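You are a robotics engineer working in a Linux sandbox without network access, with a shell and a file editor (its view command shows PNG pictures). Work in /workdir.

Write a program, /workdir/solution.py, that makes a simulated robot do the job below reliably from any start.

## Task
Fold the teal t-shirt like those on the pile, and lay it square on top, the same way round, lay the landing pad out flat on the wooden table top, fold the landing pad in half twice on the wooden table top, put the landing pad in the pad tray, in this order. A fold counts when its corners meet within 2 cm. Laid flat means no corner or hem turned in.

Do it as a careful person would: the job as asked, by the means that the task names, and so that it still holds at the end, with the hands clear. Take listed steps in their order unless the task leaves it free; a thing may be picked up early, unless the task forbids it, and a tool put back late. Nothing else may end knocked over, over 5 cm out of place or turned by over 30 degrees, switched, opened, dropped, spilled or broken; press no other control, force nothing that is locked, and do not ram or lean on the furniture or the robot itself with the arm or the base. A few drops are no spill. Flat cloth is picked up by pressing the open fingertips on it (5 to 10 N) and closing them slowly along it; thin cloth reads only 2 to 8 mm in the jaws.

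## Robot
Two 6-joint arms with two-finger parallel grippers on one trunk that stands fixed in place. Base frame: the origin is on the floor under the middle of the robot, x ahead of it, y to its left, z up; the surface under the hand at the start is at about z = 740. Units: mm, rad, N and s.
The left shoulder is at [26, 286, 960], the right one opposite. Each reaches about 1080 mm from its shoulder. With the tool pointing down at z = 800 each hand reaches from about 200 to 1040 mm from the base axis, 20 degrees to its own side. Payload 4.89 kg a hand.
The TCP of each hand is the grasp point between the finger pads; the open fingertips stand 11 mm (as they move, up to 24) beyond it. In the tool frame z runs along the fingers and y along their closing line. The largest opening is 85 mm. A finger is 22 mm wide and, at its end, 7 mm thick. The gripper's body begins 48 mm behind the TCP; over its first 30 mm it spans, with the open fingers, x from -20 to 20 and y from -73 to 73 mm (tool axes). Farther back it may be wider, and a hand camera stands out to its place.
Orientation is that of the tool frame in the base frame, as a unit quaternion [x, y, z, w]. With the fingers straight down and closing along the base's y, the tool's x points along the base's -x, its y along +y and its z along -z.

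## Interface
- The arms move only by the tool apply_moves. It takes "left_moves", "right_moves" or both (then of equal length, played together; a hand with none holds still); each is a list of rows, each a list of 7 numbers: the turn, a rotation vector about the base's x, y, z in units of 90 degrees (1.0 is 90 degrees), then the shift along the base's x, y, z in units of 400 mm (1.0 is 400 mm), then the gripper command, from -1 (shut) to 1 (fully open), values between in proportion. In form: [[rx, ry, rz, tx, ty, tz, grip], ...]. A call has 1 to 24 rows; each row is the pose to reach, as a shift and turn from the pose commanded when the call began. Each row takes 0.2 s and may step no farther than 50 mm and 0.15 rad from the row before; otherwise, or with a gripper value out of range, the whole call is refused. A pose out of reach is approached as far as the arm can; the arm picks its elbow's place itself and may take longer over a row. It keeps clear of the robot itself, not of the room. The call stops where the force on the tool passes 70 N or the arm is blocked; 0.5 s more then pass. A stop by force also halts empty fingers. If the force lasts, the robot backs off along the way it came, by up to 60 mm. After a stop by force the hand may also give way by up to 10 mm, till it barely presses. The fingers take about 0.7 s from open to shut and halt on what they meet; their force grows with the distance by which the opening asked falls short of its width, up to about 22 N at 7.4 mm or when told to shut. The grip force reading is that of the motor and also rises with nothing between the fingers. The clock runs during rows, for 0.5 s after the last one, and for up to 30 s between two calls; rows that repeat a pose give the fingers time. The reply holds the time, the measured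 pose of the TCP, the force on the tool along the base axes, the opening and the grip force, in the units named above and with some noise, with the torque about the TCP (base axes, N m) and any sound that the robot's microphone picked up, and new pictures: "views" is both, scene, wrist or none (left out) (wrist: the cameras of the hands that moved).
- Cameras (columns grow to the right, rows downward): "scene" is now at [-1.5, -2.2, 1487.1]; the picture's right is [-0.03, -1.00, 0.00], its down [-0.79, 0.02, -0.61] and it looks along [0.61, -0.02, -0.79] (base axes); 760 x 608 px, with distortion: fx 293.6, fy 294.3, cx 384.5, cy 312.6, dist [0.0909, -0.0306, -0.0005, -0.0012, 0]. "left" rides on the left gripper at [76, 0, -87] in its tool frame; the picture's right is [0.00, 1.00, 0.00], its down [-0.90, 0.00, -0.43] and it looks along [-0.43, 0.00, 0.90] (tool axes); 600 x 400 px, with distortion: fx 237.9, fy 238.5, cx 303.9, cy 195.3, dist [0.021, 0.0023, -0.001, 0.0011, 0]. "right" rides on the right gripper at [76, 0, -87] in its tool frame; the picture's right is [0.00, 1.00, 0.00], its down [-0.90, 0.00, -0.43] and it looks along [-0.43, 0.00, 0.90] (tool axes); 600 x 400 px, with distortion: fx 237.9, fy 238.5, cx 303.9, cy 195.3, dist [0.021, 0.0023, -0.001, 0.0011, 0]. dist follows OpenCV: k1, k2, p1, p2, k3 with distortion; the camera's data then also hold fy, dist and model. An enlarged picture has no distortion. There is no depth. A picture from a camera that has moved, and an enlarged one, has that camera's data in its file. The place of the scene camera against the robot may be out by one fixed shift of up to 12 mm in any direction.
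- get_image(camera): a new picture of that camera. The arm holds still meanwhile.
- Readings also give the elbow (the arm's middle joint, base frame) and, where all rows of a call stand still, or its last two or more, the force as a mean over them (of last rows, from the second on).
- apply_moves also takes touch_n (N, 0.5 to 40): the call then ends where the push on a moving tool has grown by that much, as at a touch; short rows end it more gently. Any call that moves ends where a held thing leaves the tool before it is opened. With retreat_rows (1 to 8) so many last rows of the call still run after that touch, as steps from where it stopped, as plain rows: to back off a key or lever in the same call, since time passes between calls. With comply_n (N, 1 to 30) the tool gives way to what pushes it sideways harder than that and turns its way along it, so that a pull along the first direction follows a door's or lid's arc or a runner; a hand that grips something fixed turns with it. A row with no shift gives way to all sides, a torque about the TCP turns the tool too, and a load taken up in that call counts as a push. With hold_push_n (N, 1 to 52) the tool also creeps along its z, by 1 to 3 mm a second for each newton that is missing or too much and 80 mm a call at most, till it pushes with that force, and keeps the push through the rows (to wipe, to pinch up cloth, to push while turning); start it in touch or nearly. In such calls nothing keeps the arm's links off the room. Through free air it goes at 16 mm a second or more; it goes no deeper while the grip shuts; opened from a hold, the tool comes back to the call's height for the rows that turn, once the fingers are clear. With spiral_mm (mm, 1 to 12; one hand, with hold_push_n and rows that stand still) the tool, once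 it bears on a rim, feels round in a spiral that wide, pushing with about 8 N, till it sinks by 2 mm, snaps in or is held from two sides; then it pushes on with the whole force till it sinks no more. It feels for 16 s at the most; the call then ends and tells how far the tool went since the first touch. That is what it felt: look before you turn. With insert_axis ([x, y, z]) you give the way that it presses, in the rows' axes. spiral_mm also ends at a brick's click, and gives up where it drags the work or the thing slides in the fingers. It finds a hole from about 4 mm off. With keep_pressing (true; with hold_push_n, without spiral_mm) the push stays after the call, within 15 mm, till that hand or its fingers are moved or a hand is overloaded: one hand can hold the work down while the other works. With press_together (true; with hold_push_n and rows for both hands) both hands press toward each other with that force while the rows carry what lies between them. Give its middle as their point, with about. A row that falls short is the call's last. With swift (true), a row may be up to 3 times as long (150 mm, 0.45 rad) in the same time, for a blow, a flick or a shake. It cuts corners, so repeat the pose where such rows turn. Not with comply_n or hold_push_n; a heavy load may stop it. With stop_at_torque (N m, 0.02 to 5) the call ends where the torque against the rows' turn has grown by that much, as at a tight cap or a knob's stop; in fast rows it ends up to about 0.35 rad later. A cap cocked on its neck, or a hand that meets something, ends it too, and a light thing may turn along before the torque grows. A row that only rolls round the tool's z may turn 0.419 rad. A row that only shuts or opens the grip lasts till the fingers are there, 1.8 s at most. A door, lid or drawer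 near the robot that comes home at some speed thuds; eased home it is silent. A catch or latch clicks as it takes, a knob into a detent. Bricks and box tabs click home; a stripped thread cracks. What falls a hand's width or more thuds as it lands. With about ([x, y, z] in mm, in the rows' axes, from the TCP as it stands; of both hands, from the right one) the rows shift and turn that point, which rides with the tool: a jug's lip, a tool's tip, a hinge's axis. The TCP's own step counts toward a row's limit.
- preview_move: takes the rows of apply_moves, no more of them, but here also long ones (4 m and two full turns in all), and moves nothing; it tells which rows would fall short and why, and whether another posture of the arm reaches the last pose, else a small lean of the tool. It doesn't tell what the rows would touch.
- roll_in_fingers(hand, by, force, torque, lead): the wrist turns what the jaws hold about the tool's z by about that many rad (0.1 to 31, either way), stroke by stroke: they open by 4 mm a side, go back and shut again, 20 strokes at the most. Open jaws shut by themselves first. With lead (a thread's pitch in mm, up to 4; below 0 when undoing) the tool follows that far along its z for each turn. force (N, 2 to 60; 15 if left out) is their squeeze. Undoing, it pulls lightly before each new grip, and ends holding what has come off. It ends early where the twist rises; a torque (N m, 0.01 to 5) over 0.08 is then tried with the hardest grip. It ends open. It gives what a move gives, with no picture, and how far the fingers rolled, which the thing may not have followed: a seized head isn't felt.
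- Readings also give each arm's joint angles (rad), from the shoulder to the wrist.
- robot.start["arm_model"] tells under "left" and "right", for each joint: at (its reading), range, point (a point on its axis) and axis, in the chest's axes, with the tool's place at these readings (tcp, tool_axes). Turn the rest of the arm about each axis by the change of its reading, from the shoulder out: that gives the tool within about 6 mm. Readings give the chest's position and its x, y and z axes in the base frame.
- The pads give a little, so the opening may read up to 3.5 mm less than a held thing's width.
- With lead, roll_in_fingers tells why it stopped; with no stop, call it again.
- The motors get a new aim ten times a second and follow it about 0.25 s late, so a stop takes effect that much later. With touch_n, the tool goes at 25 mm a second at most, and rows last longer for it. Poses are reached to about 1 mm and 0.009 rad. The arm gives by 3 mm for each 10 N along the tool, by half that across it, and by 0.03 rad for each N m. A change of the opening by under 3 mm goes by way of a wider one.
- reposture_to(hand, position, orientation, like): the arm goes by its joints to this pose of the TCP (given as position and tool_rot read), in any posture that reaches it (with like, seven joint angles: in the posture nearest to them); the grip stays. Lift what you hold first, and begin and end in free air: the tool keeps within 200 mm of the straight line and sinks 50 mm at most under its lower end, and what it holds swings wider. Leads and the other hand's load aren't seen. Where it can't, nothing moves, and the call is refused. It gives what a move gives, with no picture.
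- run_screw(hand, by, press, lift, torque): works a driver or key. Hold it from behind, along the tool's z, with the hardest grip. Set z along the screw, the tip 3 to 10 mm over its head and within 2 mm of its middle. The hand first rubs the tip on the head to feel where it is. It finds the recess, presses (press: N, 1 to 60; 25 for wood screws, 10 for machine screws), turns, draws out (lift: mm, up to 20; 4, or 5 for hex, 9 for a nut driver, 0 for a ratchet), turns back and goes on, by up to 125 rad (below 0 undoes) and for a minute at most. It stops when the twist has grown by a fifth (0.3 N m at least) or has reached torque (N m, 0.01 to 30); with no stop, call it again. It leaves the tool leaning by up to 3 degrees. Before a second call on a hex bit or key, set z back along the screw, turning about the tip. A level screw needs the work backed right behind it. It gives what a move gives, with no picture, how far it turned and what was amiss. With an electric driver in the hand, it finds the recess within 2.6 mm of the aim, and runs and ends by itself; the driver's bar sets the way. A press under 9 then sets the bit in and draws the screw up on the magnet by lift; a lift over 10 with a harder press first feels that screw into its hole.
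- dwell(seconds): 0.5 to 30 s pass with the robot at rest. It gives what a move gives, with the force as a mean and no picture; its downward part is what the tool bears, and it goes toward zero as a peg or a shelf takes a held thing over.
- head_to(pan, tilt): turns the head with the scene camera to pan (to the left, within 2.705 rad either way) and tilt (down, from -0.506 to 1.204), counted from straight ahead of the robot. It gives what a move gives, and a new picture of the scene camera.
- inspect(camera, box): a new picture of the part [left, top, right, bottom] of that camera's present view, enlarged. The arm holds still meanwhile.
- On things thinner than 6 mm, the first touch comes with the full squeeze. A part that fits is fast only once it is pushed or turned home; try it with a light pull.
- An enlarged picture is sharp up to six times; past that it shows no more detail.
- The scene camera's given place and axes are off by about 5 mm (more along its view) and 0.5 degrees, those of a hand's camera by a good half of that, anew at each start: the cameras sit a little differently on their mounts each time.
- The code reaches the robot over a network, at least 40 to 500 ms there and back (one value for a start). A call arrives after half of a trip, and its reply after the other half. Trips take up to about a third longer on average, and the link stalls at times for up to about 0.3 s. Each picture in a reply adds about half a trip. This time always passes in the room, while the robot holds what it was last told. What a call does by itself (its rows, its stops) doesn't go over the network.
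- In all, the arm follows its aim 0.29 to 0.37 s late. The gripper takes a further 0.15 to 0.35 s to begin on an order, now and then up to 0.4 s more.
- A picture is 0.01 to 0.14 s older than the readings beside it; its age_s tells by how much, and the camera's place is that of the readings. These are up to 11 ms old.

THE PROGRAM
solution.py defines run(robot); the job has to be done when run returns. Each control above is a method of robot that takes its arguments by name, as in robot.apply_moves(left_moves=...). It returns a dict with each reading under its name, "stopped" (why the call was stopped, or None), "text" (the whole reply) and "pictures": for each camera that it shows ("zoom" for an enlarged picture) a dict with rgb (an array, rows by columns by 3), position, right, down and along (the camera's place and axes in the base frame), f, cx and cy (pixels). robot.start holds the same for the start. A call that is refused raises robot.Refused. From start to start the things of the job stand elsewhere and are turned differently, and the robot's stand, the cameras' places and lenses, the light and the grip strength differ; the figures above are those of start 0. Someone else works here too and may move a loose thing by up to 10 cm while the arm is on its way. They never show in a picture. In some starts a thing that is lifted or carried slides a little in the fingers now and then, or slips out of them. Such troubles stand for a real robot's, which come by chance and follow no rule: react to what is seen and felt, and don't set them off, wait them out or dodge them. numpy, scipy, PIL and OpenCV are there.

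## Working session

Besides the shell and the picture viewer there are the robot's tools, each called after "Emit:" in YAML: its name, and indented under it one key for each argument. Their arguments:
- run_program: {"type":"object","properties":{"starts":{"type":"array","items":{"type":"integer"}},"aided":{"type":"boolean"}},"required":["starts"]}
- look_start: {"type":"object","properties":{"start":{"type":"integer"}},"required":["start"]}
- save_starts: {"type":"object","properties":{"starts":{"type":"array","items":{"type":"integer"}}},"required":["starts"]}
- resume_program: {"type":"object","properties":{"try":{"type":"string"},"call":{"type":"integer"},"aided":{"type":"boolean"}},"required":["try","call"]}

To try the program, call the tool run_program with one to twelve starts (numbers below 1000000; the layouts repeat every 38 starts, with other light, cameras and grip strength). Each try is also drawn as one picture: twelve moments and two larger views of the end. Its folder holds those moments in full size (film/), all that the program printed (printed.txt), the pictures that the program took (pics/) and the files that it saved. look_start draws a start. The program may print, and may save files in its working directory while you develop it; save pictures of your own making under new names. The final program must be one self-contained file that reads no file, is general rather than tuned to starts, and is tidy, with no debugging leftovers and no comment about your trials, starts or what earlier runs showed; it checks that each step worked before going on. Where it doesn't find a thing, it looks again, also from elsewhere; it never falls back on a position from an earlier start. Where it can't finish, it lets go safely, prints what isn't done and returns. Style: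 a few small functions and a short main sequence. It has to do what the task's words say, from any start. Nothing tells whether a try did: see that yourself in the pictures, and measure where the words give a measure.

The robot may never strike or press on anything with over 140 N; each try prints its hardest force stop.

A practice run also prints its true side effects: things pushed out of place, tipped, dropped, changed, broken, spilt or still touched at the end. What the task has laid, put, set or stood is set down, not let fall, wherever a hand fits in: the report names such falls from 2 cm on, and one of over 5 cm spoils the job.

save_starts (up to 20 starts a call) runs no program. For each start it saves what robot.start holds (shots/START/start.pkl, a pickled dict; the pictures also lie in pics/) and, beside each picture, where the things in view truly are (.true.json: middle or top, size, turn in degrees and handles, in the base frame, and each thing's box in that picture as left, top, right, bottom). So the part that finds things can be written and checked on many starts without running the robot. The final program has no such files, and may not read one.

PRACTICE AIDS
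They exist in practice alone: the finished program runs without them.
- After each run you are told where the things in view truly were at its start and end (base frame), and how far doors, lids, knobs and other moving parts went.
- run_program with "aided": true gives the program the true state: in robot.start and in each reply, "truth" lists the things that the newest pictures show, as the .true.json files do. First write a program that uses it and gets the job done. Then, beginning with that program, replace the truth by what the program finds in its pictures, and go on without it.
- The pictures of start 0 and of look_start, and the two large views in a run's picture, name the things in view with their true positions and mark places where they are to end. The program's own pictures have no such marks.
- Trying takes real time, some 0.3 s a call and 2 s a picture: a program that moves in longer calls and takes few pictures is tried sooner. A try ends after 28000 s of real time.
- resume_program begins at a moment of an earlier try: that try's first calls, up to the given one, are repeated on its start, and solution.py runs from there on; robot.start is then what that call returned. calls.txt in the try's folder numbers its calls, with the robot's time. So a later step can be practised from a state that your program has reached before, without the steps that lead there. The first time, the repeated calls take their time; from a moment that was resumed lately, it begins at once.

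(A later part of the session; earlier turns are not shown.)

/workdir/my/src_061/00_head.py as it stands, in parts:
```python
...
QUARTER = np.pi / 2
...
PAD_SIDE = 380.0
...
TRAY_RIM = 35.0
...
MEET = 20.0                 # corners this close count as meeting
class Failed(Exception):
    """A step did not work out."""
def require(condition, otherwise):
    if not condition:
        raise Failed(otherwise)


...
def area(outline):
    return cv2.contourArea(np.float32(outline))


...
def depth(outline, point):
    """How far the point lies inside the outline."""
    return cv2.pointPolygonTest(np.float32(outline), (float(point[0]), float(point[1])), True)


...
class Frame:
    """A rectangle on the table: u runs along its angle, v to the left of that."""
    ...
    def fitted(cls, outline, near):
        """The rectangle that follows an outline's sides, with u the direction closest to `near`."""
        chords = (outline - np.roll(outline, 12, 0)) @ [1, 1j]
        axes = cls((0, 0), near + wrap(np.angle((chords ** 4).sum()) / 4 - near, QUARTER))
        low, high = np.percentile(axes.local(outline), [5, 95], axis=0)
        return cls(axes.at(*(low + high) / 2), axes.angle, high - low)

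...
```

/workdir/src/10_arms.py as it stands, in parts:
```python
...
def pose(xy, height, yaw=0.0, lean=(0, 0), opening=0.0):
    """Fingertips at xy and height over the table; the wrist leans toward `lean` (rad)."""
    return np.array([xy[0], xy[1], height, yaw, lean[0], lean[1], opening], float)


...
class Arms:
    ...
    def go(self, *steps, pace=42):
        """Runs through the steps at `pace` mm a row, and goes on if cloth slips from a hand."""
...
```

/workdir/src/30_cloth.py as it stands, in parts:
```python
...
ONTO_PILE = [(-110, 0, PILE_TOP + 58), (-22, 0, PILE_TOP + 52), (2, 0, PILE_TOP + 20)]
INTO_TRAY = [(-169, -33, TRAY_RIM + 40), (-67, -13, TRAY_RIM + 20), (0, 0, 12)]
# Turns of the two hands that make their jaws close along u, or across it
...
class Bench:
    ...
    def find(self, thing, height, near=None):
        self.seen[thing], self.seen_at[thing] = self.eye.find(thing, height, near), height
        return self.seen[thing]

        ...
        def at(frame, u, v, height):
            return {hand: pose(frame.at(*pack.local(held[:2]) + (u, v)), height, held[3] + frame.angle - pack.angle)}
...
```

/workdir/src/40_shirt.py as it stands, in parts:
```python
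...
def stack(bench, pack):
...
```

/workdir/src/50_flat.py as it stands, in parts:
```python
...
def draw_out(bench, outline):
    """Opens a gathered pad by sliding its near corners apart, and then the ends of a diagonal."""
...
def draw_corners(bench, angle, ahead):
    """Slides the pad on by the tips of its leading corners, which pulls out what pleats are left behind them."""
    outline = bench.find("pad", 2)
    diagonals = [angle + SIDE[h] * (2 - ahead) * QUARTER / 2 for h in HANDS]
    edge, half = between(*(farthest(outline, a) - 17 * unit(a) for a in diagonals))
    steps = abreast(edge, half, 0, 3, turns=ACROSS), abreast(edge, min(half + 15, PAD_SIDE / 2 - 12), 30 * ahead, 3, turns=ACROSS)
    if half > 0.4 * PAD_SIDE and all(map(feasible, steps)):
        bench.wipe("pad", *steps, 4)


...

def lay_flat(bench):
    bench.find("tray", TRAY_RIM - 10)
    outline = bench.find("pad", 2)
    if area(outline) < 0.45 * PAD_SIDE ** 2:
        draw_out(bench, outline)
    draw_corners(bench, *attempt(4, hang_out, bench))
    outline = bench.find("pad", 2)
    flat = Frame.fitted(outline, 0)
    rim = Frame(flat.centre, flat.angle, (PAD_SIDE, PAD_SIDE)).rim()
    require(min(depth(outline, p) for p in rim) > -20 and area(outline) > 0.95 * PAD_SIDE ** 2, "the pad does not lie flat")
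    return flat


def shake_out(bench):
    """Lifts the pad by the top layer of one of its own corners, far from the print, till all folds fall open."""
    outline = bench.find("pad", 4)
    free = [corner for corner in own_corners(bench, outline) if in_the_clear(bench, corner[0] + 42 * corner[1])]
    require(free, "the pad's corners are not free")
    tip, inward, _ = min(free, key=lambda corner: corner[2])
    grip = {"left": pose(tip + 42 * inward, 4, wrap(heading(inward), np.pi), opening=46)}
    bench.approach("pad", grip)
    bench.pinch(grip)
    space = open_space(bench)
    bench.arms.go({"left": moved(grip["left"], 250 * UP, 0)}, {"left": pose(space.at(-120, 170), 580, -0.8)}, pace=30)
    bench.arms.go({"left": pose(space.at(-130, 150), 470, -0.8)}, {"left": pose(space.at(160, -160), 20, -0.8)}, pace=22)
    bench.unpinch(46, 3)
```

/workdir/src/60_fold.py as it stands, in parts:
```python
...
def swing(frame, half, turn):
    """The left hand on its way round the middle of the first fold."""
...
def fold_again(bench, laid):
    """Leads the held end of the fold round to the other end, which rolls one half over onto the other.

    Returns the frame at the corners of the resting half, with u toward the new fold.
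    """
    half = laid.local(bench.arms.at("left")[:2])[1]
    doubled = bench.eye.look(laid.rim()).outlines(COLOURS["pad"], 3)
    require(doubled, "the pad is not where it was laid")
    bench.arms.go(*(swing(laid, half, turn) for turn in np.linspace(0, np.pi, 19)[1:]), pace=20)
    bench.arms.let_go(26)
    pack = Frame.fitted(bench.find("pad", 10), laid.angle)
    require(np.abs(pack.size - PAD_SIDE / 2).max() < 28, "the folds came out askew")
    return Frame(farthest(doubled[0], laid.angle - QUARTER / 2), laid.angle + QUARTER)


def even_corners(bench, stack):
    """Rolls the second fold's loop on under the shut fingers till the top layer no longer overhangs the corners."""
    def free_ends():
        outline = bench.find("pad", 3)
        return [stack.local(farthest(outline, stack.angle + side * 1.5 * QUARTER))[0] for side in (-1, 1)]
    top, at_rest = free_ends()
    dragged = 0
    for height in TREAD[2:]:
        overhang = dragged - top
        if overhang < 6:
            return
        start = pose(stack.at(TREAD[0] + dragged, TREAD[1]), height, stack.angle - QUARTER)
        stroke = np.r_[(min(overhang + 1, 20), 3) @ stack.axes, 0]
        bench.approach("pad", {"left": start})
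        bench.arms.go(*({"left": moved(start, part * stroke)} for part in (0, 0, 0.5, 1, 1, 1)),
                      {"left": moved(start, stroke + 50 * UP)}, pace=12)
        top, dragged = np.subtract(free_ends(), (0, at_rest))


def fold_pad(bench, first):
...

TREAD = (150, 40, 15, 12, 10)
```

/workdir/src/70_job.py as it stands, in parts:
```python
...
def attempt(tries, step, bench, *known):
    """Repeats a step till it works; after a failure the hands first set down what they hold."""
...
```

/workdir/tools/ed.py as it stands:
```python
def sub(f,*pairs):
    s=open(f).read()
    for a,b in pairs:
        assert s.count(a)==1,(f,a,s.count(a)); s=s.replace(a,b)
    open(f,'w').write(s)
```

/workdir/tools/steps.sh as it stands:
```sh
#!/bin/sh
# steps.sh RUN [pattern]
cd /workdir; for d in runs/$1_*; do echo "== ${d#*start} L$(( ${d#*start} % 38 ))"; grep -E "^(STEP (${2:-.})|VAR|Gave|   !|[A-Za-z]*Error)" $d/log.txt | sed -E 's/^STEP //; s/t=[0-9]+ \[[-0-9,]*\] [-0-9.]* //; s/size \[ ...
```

```bash
cd /workdir && cat > /tmp/p.py <<'E'
exec(open('tools/ed.py').read())
sub('src/30_cloth.py',('TRAY_RIM + 40), (-67, -13, TRAY_RIM + 20)','TRAY_RIM + 23), (-67, -13, TRAY_RIM + 3)'))
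s=open('src/50_flat.py').read()
a=s.index('def lay_flat'); b=s.index('def shake_out')
s=s[:a]+'''def spread_out(bench):
    outline = bench.find("pad", 2)
    if area(outline) < 0.45 * PAD_SIDE ** 2:
        draw_out(bench, outline)
    draw_corners(bench, *attempt(4, hang_out, bench))


def lay_flat(bench):
    """Spreads the pad out till it fills its square."""
    bench.find("tray", TRAY_RIM - 10)
    for allowed in (13, 14, 17, 20, 20):
        attempt(2, spread_out, bench)
        outline = bench.find("pad", 2)
        flat = Frame.fitted(outline, 0)
        rim = Frame(flat.centre, flat.angle, (PAD_SIDE, PAD_SIDE)).rim()
        if min(depth(outline, p) for p in rim) > -allowed and area(outline) > PAD_SIDE * (PAD_SIDE - allowed):
            return
    raise Failed("the pad does not lie flat")


'''+s[b:]
s=s.replace('half > 0.4 * PAD_SIDE and','half > 0.36 * PAD_SIDE and')
open('src/50_flat.py','w').write(s)
sub('src/60_fold.py',
('''np.linspace(0, np.pi, 19)[1:]), pace=20)
''','''np.linspace(0, np.pi, 19)[1:]), pace=20)
    bench.arms.go(swing(laid, half - 12, np.pi), pace=15)
'''),
('''    for height in TREAD[2:]:
        overhang = dragged - top
        if overhang < 6:
            return
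        start = pose(stack.at(TREAD[0] + dragged, TREAD[1]), height, stack.angle - QUARTER)
        stroke = np.r_[(min(overhang + 1, 20), 3) @ stack.axes, 0]
''','''    for height in (13, 12, 10, 9):
        if dragged - top < 7:
            break
        start = pose(stack.at(150 + dragged, 22), height, stack.angle - QUARTER)
        stroke = np.r_[(min(dragged - top + 1, 20), 3) @ stack.axes, 0]
'''),
('''        top, dragged = np.subtract(free_ends(), (0, at_rest))
''','''        top, dragged = np.subtract(free_ends(), (0, at_rest))
    require(dragged - top < MEET, "the corners do not meet")
'''),
('''TREAD = (150, 40, 15, 12, 10)


''',''))
E
python3 /tmp/p.py; tools/build.sh dev/spy.py; ls runs/054_start722; cat runs/054_start722/printed.txt | head
```

```text
1033 solution.py
01_survey.pkl
01_survey.png
02_fold_sides.pkl
02_fold_sides.png
03_fold_across.pkl
03_fold_across.png
04_fold_across.pkl
04_fold_across.png
05_fold_across.pkl
05_fold_across.png
calls.txt
film
film.png
log.txt
pics
printed.txt
solution.py
```

Emit:
run_program:
  starts: [1027,1031,1041,1054,1026,1063,1048,1035,1038,1046,1056,1059]

```text
start 1027: the program ran to its end; ended at 391 s after 217 calls; force stops 1, the hardest at 70 N; side effects: none; picture: runs/065_start1027/film.png
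truly, at the start (base frame, mm): teal t-shirt middle [456.0, -250.0, 742.0], its own corners (two of the hem, then the upper outer ends) [[225.0, -83.0, 742.0], [225.0, -416.0, 742.0], [571.0, -502.0, 743.0], [571.0, 2.0, 743.0]], the middle of its top edge [659.0, -250.0, 742.0], 100% lying open; landing pad middle [353.0, 119.0, 755.0], its own corners [[246.0, 233.0, 754.0], [243.0, 23.0, 741.0], [459.0, 27.0, 741.0], [457.0, 218.0, 741.0]], 35% lying open; wooden table top top [555.0, -250.0, 740.0], turned -90.0 degrees; pad tray top [665.0, 365.0, 744.0], turned -89.0 degrees; pad tray middle [665.0, 365.0, 757.0], turned -89.0 degrees
truly, at the end (base frame, mm): teal t-shirt middle [392.0, -650.0, 795.0], its own corners (two of the hem, then the upper outer ends) [[492.0, -614.0, 785.0], [467.0, -699.0, 784.0], [443.0, -655.0, 787.0], [435.0, -709.0, 813.0]], the middle of its top edge [503.0, -642.0, 783.0], 28% lying open; landing pad middle [678.0, 373.0, 750.0], its own corners [[581.0, 291.0, 750.0], [575.0, 298.0, 745.0], [573.0, 304.0, 746.0], [591.0, 289.0, 748.0]], 26% lying open; wooden table top top [555.0, -250.0, 740.0], turned -90.0 degrees; pad tray top [665.0, 365.0, 744.0], turned -89.0 degrees; folded teal t-shirt middle [405.0, -651.0, 750.0], turned -91.0 degrees; pad tray middle [665.0, 365.0, 757.0], turned -89.0 degrees

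start 1031: the program ran to its end; ended at 364 s after 212 calls; force stops 0; side effects: none; picture: runs/065_start1031/film.png
truly, at the start (base frame, mm): teal t-shirt middle [556.0, -250.0, 742.0], its own corners (two of the hem, then the upper outer ends) [[325.0, -83.0, 742.0], [325.0, -416.0, 742.0], [671.0, -502.0, 743.0], [671.0, 2.0, 743.0]], the middle of its top edge [759.0, -250.0, 742.0], 100% lying open; landing pad middle [453.0, 119.0, 755.0], its own corners [[346.0, 233.0, 754.0], [343.0, 23.0, 741.0], [559.0, 27.0, 741.0], [557.0, 218.0, 741.0]], 35% lying open; wooden table top top [655.0, -250.0, 740.0], turned -90.0 degrees; pad tray top [736.0, 277.0, 744.0], turned 84.0 degrees; pad tray middle [736.0, 277.0, 757.0], turned 84.0 degrees
truly, at the end (base frame, mm): teal t-shirt middle [487.0, -649.0, 794.0], its own corners (two of the hem, then the upper outer ends) [[581.0, -622.0, 786.0], [577.0, -698.0, 786.0], [546.0, -619.0, 789.0], [519.0, -718.0, 808.0]], the middle of its top edge [599.0, -657.0, 783.0], 27% lying open; landing pad middle [755.0, 267.0, 749.0], its own corners [[661.0, 183.0, 753.0], [668.0, 175.0, 745.0], [658.0, 184.0, 747.0], [672.0, 178.0, 748.0]], 26% lying open; wooden table top top [655.0, -250.0, 740.0], turned -90.0 degrees; pad tray top [736.0, 277.0, 744.0], turned 85.0 degrees; folded teal t-shirt middle [495.0, -655.0, 771.0], turned -89.0 degrees; folded teal t-shirt middle [505.0, -651.0, 750.0], turned -91.0 degrees

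start 1041: the program ran to its end; ended at 381 s after 215 calls; force stops 0; side effects: none; picture: runs/065_start1041/film.png
truly, at the start (base frame, mm): teal t-shirt middle [506.0, -200.0, 742.0], its own corners (two of the hem, then the upper outer ends) [[275.0, -33.0, 742.0], [275.0, -366.0, 742.0], [621.0, -452.0, 743.0], [621.0, 52.0, 743.0]], the middle of its top edge [709.0, -200.0, 742.0], 100% lying open; landing pad middle [403.0, 169.0, 755.0], its own corners [[296.0, 283.0, 754.0], [293.0, 73.0, 741.0], [509.0, 77.0, 741.0], [507.0, 268.0, 741.0]], 35% lying open; wooden table top top [605.0, -200.0, 740.0], turned -90.0 degrees; pad tray top [763.0, 272.0, 744.0], turned -51.0 degrees; pad tray middle [763.0, 272.0, 757.0], turned -51.0 degrees
truly, at the end (base frame, mm): teal t-shirt middle [446.0, -597.0, 795.0], its own corners (two of the hem, then the upper outer ends) [[544.0, -545.0, 785.0], [520.0, -667.0, 783.0], [495.0, -600.0, 787.0], [488.0, -663.0, 815.0]], the middle of its top edge [555.0, -588.0, 783.0], 27% lying open; landing pad middle [773.0, 274.0, 749.0], its own corners [[750.0, 160.0, 755.0], [740.0, 152.0, 745.0], [724.0, 150.0, 745.0], [748.0, 160.0, 749.0]], 28% lying open; wooden table top top [605.0, -200.0, 740.0], turned -90.0 degrees; pad tray top [763.0, 272.0, 744.0], turned -51.0 degrees; folded teal t-shirt middle [445.0, -606.0, 771.0], turned -89.0 degrees; folded teal t-shirt middle [455.0, -601.0, 750.0], turned -91.0 degrees

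start 1054: the program ran to its end; ended at 432 s after 243 calls; force stops 0; side effects: none; picture: runs/065_start1054/film.png
truly, at the start (base frame, mm): teal t-shirt middle [606.0, -200.0, 742.0], its own corners (two of the hem, then the upper outer ends) [[375.0, -33.0, 742.0], [375.0, -366.0, 742.0], [721.0, -452.0, 743.0], [721.0, 52.0, 743.0]], the middle of its top edge [809.0, -200.0, 742.0], 100% lying open; landing pad middle [503.0, 169.0, 755.0], its own corners [[396.0, 283.0, 754.0], [393.0, 73.0, 741.0], [609.0, 77.0, 741.0], [607.0, 268.0, 741.0]], 35% lying open; wooden table top top [705.0, -200.0, 740.0], turned -90.0 degrees; pad tray top [810.0, 267.0, 744.0], turned -20.0 degrees; pad tray middle [810.0, 267.0, 757.0], turned -20.0 degrees
truly, at the end (base frame, mm): teal t-shirt middle [539.0, -599.0, 794.0], its own corners (two of the hem, then the upper outer ends) [[630.0, -557.0, 786.0], [611.0, -635.0, 800.0], [600.0, -571.0, 788.0], [580.0, -658.0, 801.0]], the middle of its top edge [651.0, -595.0, 783.0], 27% lying open; landing pad middle [805.0, 281.0, 750.0], its own corners [[826.0, 165.0, 751.0], [829.0, 160.0, 745.0], [816.0, 155.0, 746.0], [826.0, 162.0, 750.0]], 27% lying open; wooden table top top [705.0, -200.0, 740.0], turned -90.0 degrees; pad tray top [810.0, 267.0, 744.0], turned -20.0 degrees; folded teal t-shirt middle [545.0, -607.0, 771.0], turned -88.0 degrees; folded teal t-shirt middle [555.0, -601.0, 750.0], turned -91.0 degrees

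start 1026: the program ran to its end; ended at 320 s after 167 calls; force stops 0; side effects: none; picture: runs/065_start1026/film.png
truly, at the start (base frame, mm): teal t-shirt middle [606.0, -300.0, 742.0], its own corners (two of the hem, then the upper outer ends) [[375.0, -133.0, 742.0], [375.0, -466.0, 742.0], [721.0, -552.0, 743.0], [721.0, -47.0, 743.0]], the middle of its top edge [809.0, -300.0, 742.0], 100% lying open; landing pad middle [520.0, 118.0, 741.0], its own corners [[302.0, 285.0, 731.0], [355.0, -93.0, 741.0], [729.0, -44.0, 744.0], [675.0, 334.0, 741.0]], 100% lying open; wooden table top top [705.0, -300.0, 740.0], turned -90.0 degrees; pad tray top [910.0, 336.0, 744.0], turned -171.0 degrees; folded teal t-shirt middle [545.0, -704.0, 771.0], turned -89.0 degrees; folded teal t-shirt middle [555.0, -700.0, 750.0], turned -91.0 degrees
truly, at the end (base frame, mm): teal t-shirt middle [538.0, -701.0, 795.0], its own corners (two of the hem, then the upper outer ends) [[620.0, -652.0, 790.0], [630.0, -734.0, 786.0], [590.0, -671.0, 787.0], [602.0, -744.0, 804.0]], the middle of its top edge [648.0, -695.0, 783.0], 28% lying open; landing pad middle [926.0, 335.0, 749.0], its own corners [[847.0, 236.0, 750.0], [855.0, 228.0, 745.0], [854.0, 231.0, 747.0], [859.0, 236.0, 748.0]], 26% lying open; wooden table top top [705.0, -300.0, 740.0], turned -90.0 degrees; pad tray top [910.0, 336.0, 744.0], turned -171.0 degrees; folded teal t-shirt middle [546.0, -710.0, 771.0], turned -88.0 degrees; folded teal t-shirt middle [555.0, -701.0, 750.0], turned -91.0 degrees

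start 1063: the program ran to its end; ended at 323 s after 167 calls; force stops 0; side effects: none; picture: runs/065_start1063/film.png
truly, at the start (base frame, mm): teal t-shirt middle [656.0, -300.0, 742.0], its own corners (two of the hem, then the upper outer ends) [[425.0, -133.0, 742.0], [425.0, -466.0, 742.0], [771.0, -552.0, 743.0], [771.0, -47.0, 743.0]], the middle of its top edge [859.0, -300.0, 742.0], 100% lying open; landing pad middle [568.0, 107.0, 741.0], its own corners [[369.0, 299.0, 741.0], [380.0, -83.0, 741.0], [758.0, -77.0, 749.0], [747.0, 304.0, 741.0]], 100% lying open; wooden table top top [755.0, -300.0, 740.0], turned -90.0 degrees; pad tray top [934.0, 226.0, 744.0], turned -175.0 degrees
truly, at the end (base frame, mm): teal t-shirt middle [588.0, -697.0, 795.0], its own corners (two of the hem, then the upper outer ends) [[684.0, -633.0, 783.0], [672.0, -738.0, 790.0], [652.0, -711.0, 787.0], [636.0, -755.0, 808.0]], the middle of its top edge [697.0, -686.0, 783.0], 28% lying open; landing pad middle [948.0, 218.0, 749.0], its own corners [[872.0, 114.0, 750.0], [872.0, 113.0, 745.0], [874.0, 116.0, 747.0], [873.0, 123.0, 748.0]], 26% lying open; wooden table top top [755.0, -300.0, 740.0], turned -90.0 degrees; pad tray top [934.0, 226.0, 744.0], turned -175.0 degrees; folded teal t-shirt middle [595.0, -705.0, 771.0], turned -89.0 degrees; folded teal t-shirt middle [605.0, -700.0, 750.0], turned -91.0 degrees

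start 1048: the program ran to its end; ended at 303 s after 173 calls; force stops 0; side effects: none; picture: runs/065_start1048/film.png
truly, at the start (base frame, mm): teal t-shirt middle [656.0, -250.0, 742.0], its own corners (two of the hem, then the upper outer ends) [[425.0, -83.0, 742.0], [425.0, -416.0, 742.0], [771.0, -502.0, 743.0], [771.0, 2.0, 743.0]], the middle of its top edge [859.0, -250.0, 742.0], 100% lying open; landing pad middle [545.0, 165.0, 739.0], its own corners [[396.0, 399.0, 741.0], [366.0, 26.0, 683.0], [683.0, -59.0, 753.0], [765.0, 313.0, 741.0]], 100% lying open; wooden table top top [755.0, -250.0, 740.0], turned -90.0 degrees; pad tray top [905.0, 350.0, 744.0], turned 34.0 degrees; pad tray middle [905.0, 350.0, 757.0], turned 34.0 degrees
truly, at the end (base frame, mm): teal t-shirt middle [585.0, -651.0, 795.0], its own corners (two of the hem, then the upper outer ends) [[677.0, -610.0, 786.0], [657.0, -692.0, 783.0], [655.0, -643.0, 788.0], [636.0, -701.0, 809.0]], the middle of its top edge [693.0, -623.0, 783.0], 28% lying open; landing pad middle [922.0, 347.0, 748.0], its own corners [[895.0, 224.0, 751.0], [899.0, 224.0, 745.0], [883.0, 221.0, 745.0], [898.0, 229.0, 748.0]], 28% lying open; wooden table top top [755.0, -250.0, 740.0], turned -90.0 degrees; pad tray top [905.0, 350.0, 744.0], turned 34.0 degrees; folded teal t-shirt middle [595.0, -655.0, 771.0], turned -89.0 degrees; folded teal t-shirt middle [605.0, -651.0, 750.0], turned -91.0 degrees

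start 1035: the program ran to its end; ended at 343 s after 175 calls; force stops 0; side effects: none; picture: runs/065_start1035/film.png
truly, at the start (base frame, mm): teal t-shirt middle [556.0, -200.0, 742.0], its own corners (two of the hem, then the upper outer ends) [[325.0, -33.0, 742.0], [325.0, -367.0, 742.0], [671.0, -452.0, 743.0], [671.0, 52.0, 743.0]], the middle of its top edge [759.0, -200.0, 742.0], 100% lying open; landing pad middle [457.0, 218.0, 740.0], its own corners [[319.0, 458.0, 741.0], [259.0, 90.0, 690.0], [587.0, -12.0, 747.0], [684.0, 356.0, 741.0]], 100% lying open; wooden table top top [655.0, -200.0, 740.0], turned -90.0 degrees; pad tray top [830.0, 377.0, 744.0], turned 174.0 degrees; pad tray middle [830.0, 377.0, 757.0], turned 174.0 degrees
truly, at the end (base frame, mm): teal t-shirt middle [497.0, -598.0, 795.0], its own corners (two of the hem, then the upper outer ends) [[595.0, -566.0, 784.0], [582.0, -643.0, 789.0], [544.0, -612.0, 788.0], [534.0, -662.0, 801.0]], the middle of its top edge [606.0, -602.0, 783.0], 27% lying open; landing pad middle [843.0, 371.0, 749.0], its own corners [[744.0, 285.0, 750.0], [744.0, 290.0, 745.0], [745.0, 293.0, 747.0], [747.0, 299.0, 748.0]], 26% lying open; wooden table top top [655.0, -200.0, 740.0], turned -90.0 degrees; pad tray top [830.0, 377.0, 744.0], turned 174.0 degrees; folded teal t-shirt middle [495.0, -605.0, 771.0], turned -89.0 degrees; folded teal t-shirt middle [505.0, -601.0, 750.0], turned -91.0 degrees

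start 1038: the program ran to its end; ended at 303 s after 176 calls; force stops 0; side effects: none; picture: runs/065_start1038/film.png
truly, at the start (base frame, mm): teal t-shirt middle [656.0, -200.0, 742.0], its own corners (two of the hem, then the upper outer ends) [[425.0, -33.0, 742.0], [425.0, -366.0, 742.0], [771.0, -452.0, 743.0], [771.0, 53.0, 743.0]], the middle of its top edge [859.0, -200.0, 742.0], 100% lying open; landing pad middle [559.0, 209.0, 741.0], its own corners [[356.0, 395.0, 732.0], [376.0, 14.0, 741.0], [754.0, 31.0, 752.0], [732.0, 411.0, 741.0]], 100% lying open; wooden table top top [755.0, -200.0, 740.0], turned -90.0 degrees; pad tray top [894.0, 444.0, 744.0], turned -5.0 degrees; pad tray middle [894.0, 444.0, 757.0], turned -5.0 degrees; folded teal t-shirt middle [595.0, -604.0, 771.0], turned -89.0 degrees; folded teal t-shirt middle [605.0, -600.0, 750.0], turned -91.0 degrees
truly, at the end (base frame, mm): teal t-shirt middle [599.0, -589.0, 794.0], its own corners (two of the hem, then the upper outer ends) [[709.0, -550.0, 779.0], [671.0, -635.0, 801.0], [655.0, -582.0, 787.0], [638.0, -651.0, 806.0]], the middle of its top edge [709.0, -608.0, 783.0], 27% lying open; landing pad middle [913.0, 438.0, 750.0], its own corners [[815.0, 352.0, 750.0], [823.0, 348.0, 745.0], [820.0, 354.0, 747.0], [824.0, 358.0, 748.0]], 26% lying open; wooden table top top [755.0, -200.0, 740.0], turned -90.0 degrees; pad tray top [894.0, 444.0, 744.0], turned -5.0 degrees; folded teal t-shirt middle [595.0, -604.0, 771.0], turned -89.0 degrees; folded teal t-shirt middle [605.0, -600.0, 750.0], turned -91.0 degrees

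start 1046: the program ran to its end; ended at 292 s after 168 calls; force stops 0; side effects: none; picture: runs/065_start1046/film.png
truly, at the start (base frame, mm): teal t-shirt middle [656.0, -150.0, 742.0], its own corners (two of the hem, then the upper outer ends) [[425.0, 17.0, 742.0], [425.0, -316.0, 742.0], [771.0, -402.0, 743.0], [771.0, 102.0, 743.0]], the middle of its top edge [859.0, -150.0, 742.0], 100% lying open; landing pad middle [541.0, 254.0, 740.0], its own corners [[359.0, 459.0, 729.0], [366.0, 78.0, 705.0], [717.0, 57.0, 753.0], [733.0, 437.0, 741.0]], 100% lying open; wooden table top top [755.0, -150.0, 740.0], turned -90.0 degrees; pad tray top [948.0, 284.0, 744.0], turned 108.0 degrees; folded teal t-shirt middle [595.0, -555.0, 771.0], turned -89.0 degrees; folded teal t-shirt middle [605.0, -551.0, 750.0], turned -91.0 degrees
truly, at the end (base frame, mm): teal t-shirt middle [588.0, -546.0, 795.0], its own corners (two of the hem, then the upper outer ends) [[683.0, -502.0, 785.0], [671.0, -578.0, 791.0], [642.0, -531.0, 786.0], [637.0, -599.0, 804.0]], the middle of its top edge [699.0, -550.0, 783.0], 27% lying open; landing pad middle [957.0, 277.0, 752.0], its own corners [[905.0, 158.0, 752.0], [921.0, 164.0, 745.0], [909.0, 164.0, 745.0], [901.0, 170.0, 749.0]], 25% lying open; wooden table top top [755.0, -150.0, 740.0], turned -90.0 degrees; pad tray top [948.0, 284.0, 744.0], turned 108.0 degrees; folded teal t-shirt middle [595.0, -555.0, 771.0], turned -89.0 degrees; folded teal t-shirt middle [605.0, -551.0, 750.0], turned -91.0 degrees

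start 1056: the program ran to its end; ended at 321 s after 165 calls; force stops 0; side effects: none; picture: runs/065_start1056/film.png
truly, at the start (base frame, mm): teal t-shirt middle [556.0, -300.0, 742.0], its own corners (two of the hem, then the upper outer ends) [[325.0, -133.0, 742.0], [325.0, -466.0, 742.0], [671.0, -552.0, 743.0], [671.0, -47.0, 743.0]], the middle of its top edge [759.0, -300.0, 742.0], 100% lying open; landing pad middle [453.0, 129.0, 740.0], its own corners [[252.0, 270.0, 687.0], [313.0, -99.0, 741.0], [680.0, -8.0, 741.0], [583.0, 361.0, 741.0]], 100% lying open; wooden table top top [655.0, -300.0, 740.0], turned -90.0 degrees; pad tray top [841.0, 175.0, 744.0], turned 31.0 degrees; pad tray middle [841.0, 175.0, 757.0], turned 31.0 degrees; folded teal t-shirt middle [495.0, -704.0, 771.0], turned -89.0 degrees; folded teal t-shirt middle [505.0, -700.0, 750.0], turned -91.0 degrees
truly, at the end (base frame, mm): teal t-shirt middle [493.0, -703.0, 794.0], its own corners (two of the hem, then the upper outer ends) [[567.0, -666.0, 790.0], [573.0, -745.0, 788.0], [553.0, -705.0, 787.0], [583.0, -714.0, 785.0]], the middle of its top edge [603.0, -708.0, 783.0], 29% lying open; landing pad middle [860.0, 178.0, 750.0], its own corners [[821.0, 54.0, 750.0], [826.0, 54.0, 745.0], [823.0, 57.0, 746.0], [823.0, 62.0, 748.0]], 26% lying open; wooden table top top [655.0, -300.0, 740.0], turned -90.0 degrees; pad tray top [841.0, 175.0, 744.0], turned 31.0 degrees; folded teal t-shirt middle [495.0, -707.0, 771.0], turned -88.0 degrees; folded teal t-shirt middle [505.0, -701.0, 750.0], turned -91.0 degrees

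start 1059: the program ran to its end; ended at 356 s after 166 calls; force stops 0; side effects: none; picture: runs/065_start1059/film.png
truly, at the start (base frame, mm): teal t-shirt middle [606.0, -100.0, 742.0], its own corners (two of the hem, then the upper outer ends) [[375.0, 67.0, 742.0], [375.0, -266.0, 742.0], [721.0, -352.0, 743.0], [721.0, 152.0, 743.0]], the middle of its top edge [809.0, -100.0, 742.0], 100% lying open; landing pad middle [487.0, 314.0, 739.0], its own corners [[309.0, 497.0, 700.0], [310.0, 116.0, 730.0], [684.0, 138.0, 749.0], [658.0, 518.0, 741.0]], 100% lying open; wooden table top top [705.0, -100.0, 740.0], turned -90.0 degrees; pad tray top [916.0, 462.0, 744.0], turned 106.0 degrees
truly, at the end (base frame, mm): teal t-shirt middle [536.0, -498.0, 794.0], its own corners (two of the hem, then the upper outer ends) [[637.0, -451.0, 784.0], [622.0, -537.0, 796.0], [599.0, -480.0, 787.0], [579.0, -562.0, 804.0]], the middle of its top edge [648.0, -509.0, 783.0], 28% lying open; landing pad middle [927.0, 461.0, 749.0], its own corners [[864.0, 347.0, 750.0], [859.0, 351.0, 745.0], [863.0, 356.0, 747.0], [861.0, 360.0, 748.0]], 26% lying open; wooden table top top [705.0, -100.0, 740.0], turned -90.0 degrees; pad tray top [916.0, 462.0, 744.0], turned 106.0 degrees; folded teal t-shirt middle [545.0, -505.0, 771.0], turned -89.0 degrees; folded teal t-shirt middle [555.0, -501.0, 750.0], turned -91.0 degrees
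```

```bash
cd /workdir; tools/steps.sh 065 | sed -E '/^survey/d' | tr '\n' ';' | sed 's/==/\n/g; s/size //g'
```

```text
 1026 L0;fold_sides [430,165] ;fold_across [216,206] ;stack [212,198] ;hang_out [386,381] ;lay_flat [387,382] ;fold_once [380,190] ;fold_again ;even_corners ;put_in_tray [300,269] ;corner_spread [300,269] apart 12 ;
 1027 L1;fold_sides [427,173] ;fold_across [222,198] ;stack [207,188] ;draw_out [349,348] ;   ! call 104 stopped in row 7 (right hand): the force on the tool passed its limit at 70 N;hang_out [377,380] ;hang_out [382,379] ;lay_flat [382,380] ;fold_once [380,190] ;fold_again ;even_corners ;put_in_tray [279,269] ;corner_spread [279,269] apart 9 ;
 1031 L5;fold_sides [426,165] ;fold_across [239,195] ;stack [204,182] ;draw_out [354,350] ;hang_out [377,379] ;hang_out [385,379] ;lay_flat [384,380] ;fold_once [380,190] ;fold_again ;even_corners ;put_in_tray [280,270] ;corner_spread [280,270] apart 14 ;
 1035 L9;fold_sides [429,170] ;fold_across [219,185] ;stack [214,185] ;hang_out [214,185]  FAIL the pad's corners were not free;hang_out [382,381] ;lay_flat [384,381] ;fold_once [380,190] ;fold_again ;even_corners ;put_in_tray [285,271] ;corner_spread [285,271] apart 3 ;
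 1038 L12;fold_sides [428,167] ;fold_across [233,196] ;stack [213,188] ;hang_out [213,188]  FAIL the pad's corners were not free;hang_out [388,380] ;lay_flat [386,381] ;fold_once [380,190] ;fold_again ;even_corners ;put_in_tray [288,274] ;corner_spread [288,274] apart 10 ;
 1041 L15;fold_sides [430,164] ;fold_across [221,186] ;stack [210,183] ;draw_out [358,352] ;hang_out [378,382] ;hang_out [384,379] ;lay_flat [384,381] ;fold_once [380,190] ;fold_again ;even_corners ;put_in_tray [284,269] ;corner_spread [284,269] apart 32 ;Gave up, as the corners do not meet in the tray. Not done: put it in the tray.;
 1046 L20;fold_sides [427,168] ;fold_across [226,184] ;stack [214,183] ;hang_out [381,374] ;lay_flat [383,377] ;fold_once [380,190] ;fold_again ;even_corners ;put_in_tray [291,264] ;corner_spread [291,264] apart 3 ;
 1048 L22;fold_sides [434,173] ;fold_across [224,208] ;stack [209,192] ;hang_out [209,192]  FAIL the pad's corners were not free;hang_out [387,382] ;lay_flat [387,383] ;fold_once [380,190] ;fold_again ;even_corners ;put_in_tray [294,269] ;corner_spread [294,269] apart 16 ;
 1054 L28;fold_sides [426,167] ;fold_across [223,194] ;stack [209,186] ;draw_out [355,351] ;hang_out [376,375] ;hang_out [368,376] ;hang_out [384,377] ;lay_flat [383,381] ;fold_once [380,190] ;fold_again ;even_corners ;put_in_tray [275,281] ;corner_spread [275,281] apart 15 ;
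 1056 L30;fold_sides [432,166] ;fold_across [221,201] ;stack [213,193] ;hang_out [387,382] ;lay_flat [387,383] ;fold_once [380,190] ;fold_again ;even_corners ;put_in_tray [288,270] ;corner_spread [288,270] apart 3 ;
 1059 L33;fold_sides [427,167] ;fold_across [236,196] ;stack [218,192] ;hang_out [383,382] ;lay_flat [384,382] ;fold_once [380,190] ;fold_again ;even_corners ;put_in_tray [292,267] ;corner_spread [292,267] apart 8 ;
 1063 L37;fold_sides [428,166] ;fold_across [225,206] ;stack [205,188] ;hang_out [387,381] ;lay_flat [387,382] ;fold_once [380,190] ;fold_again ;even_corners ;put_in_tray [294,268] ;corner_spread [294,268] apart 4 ;
```

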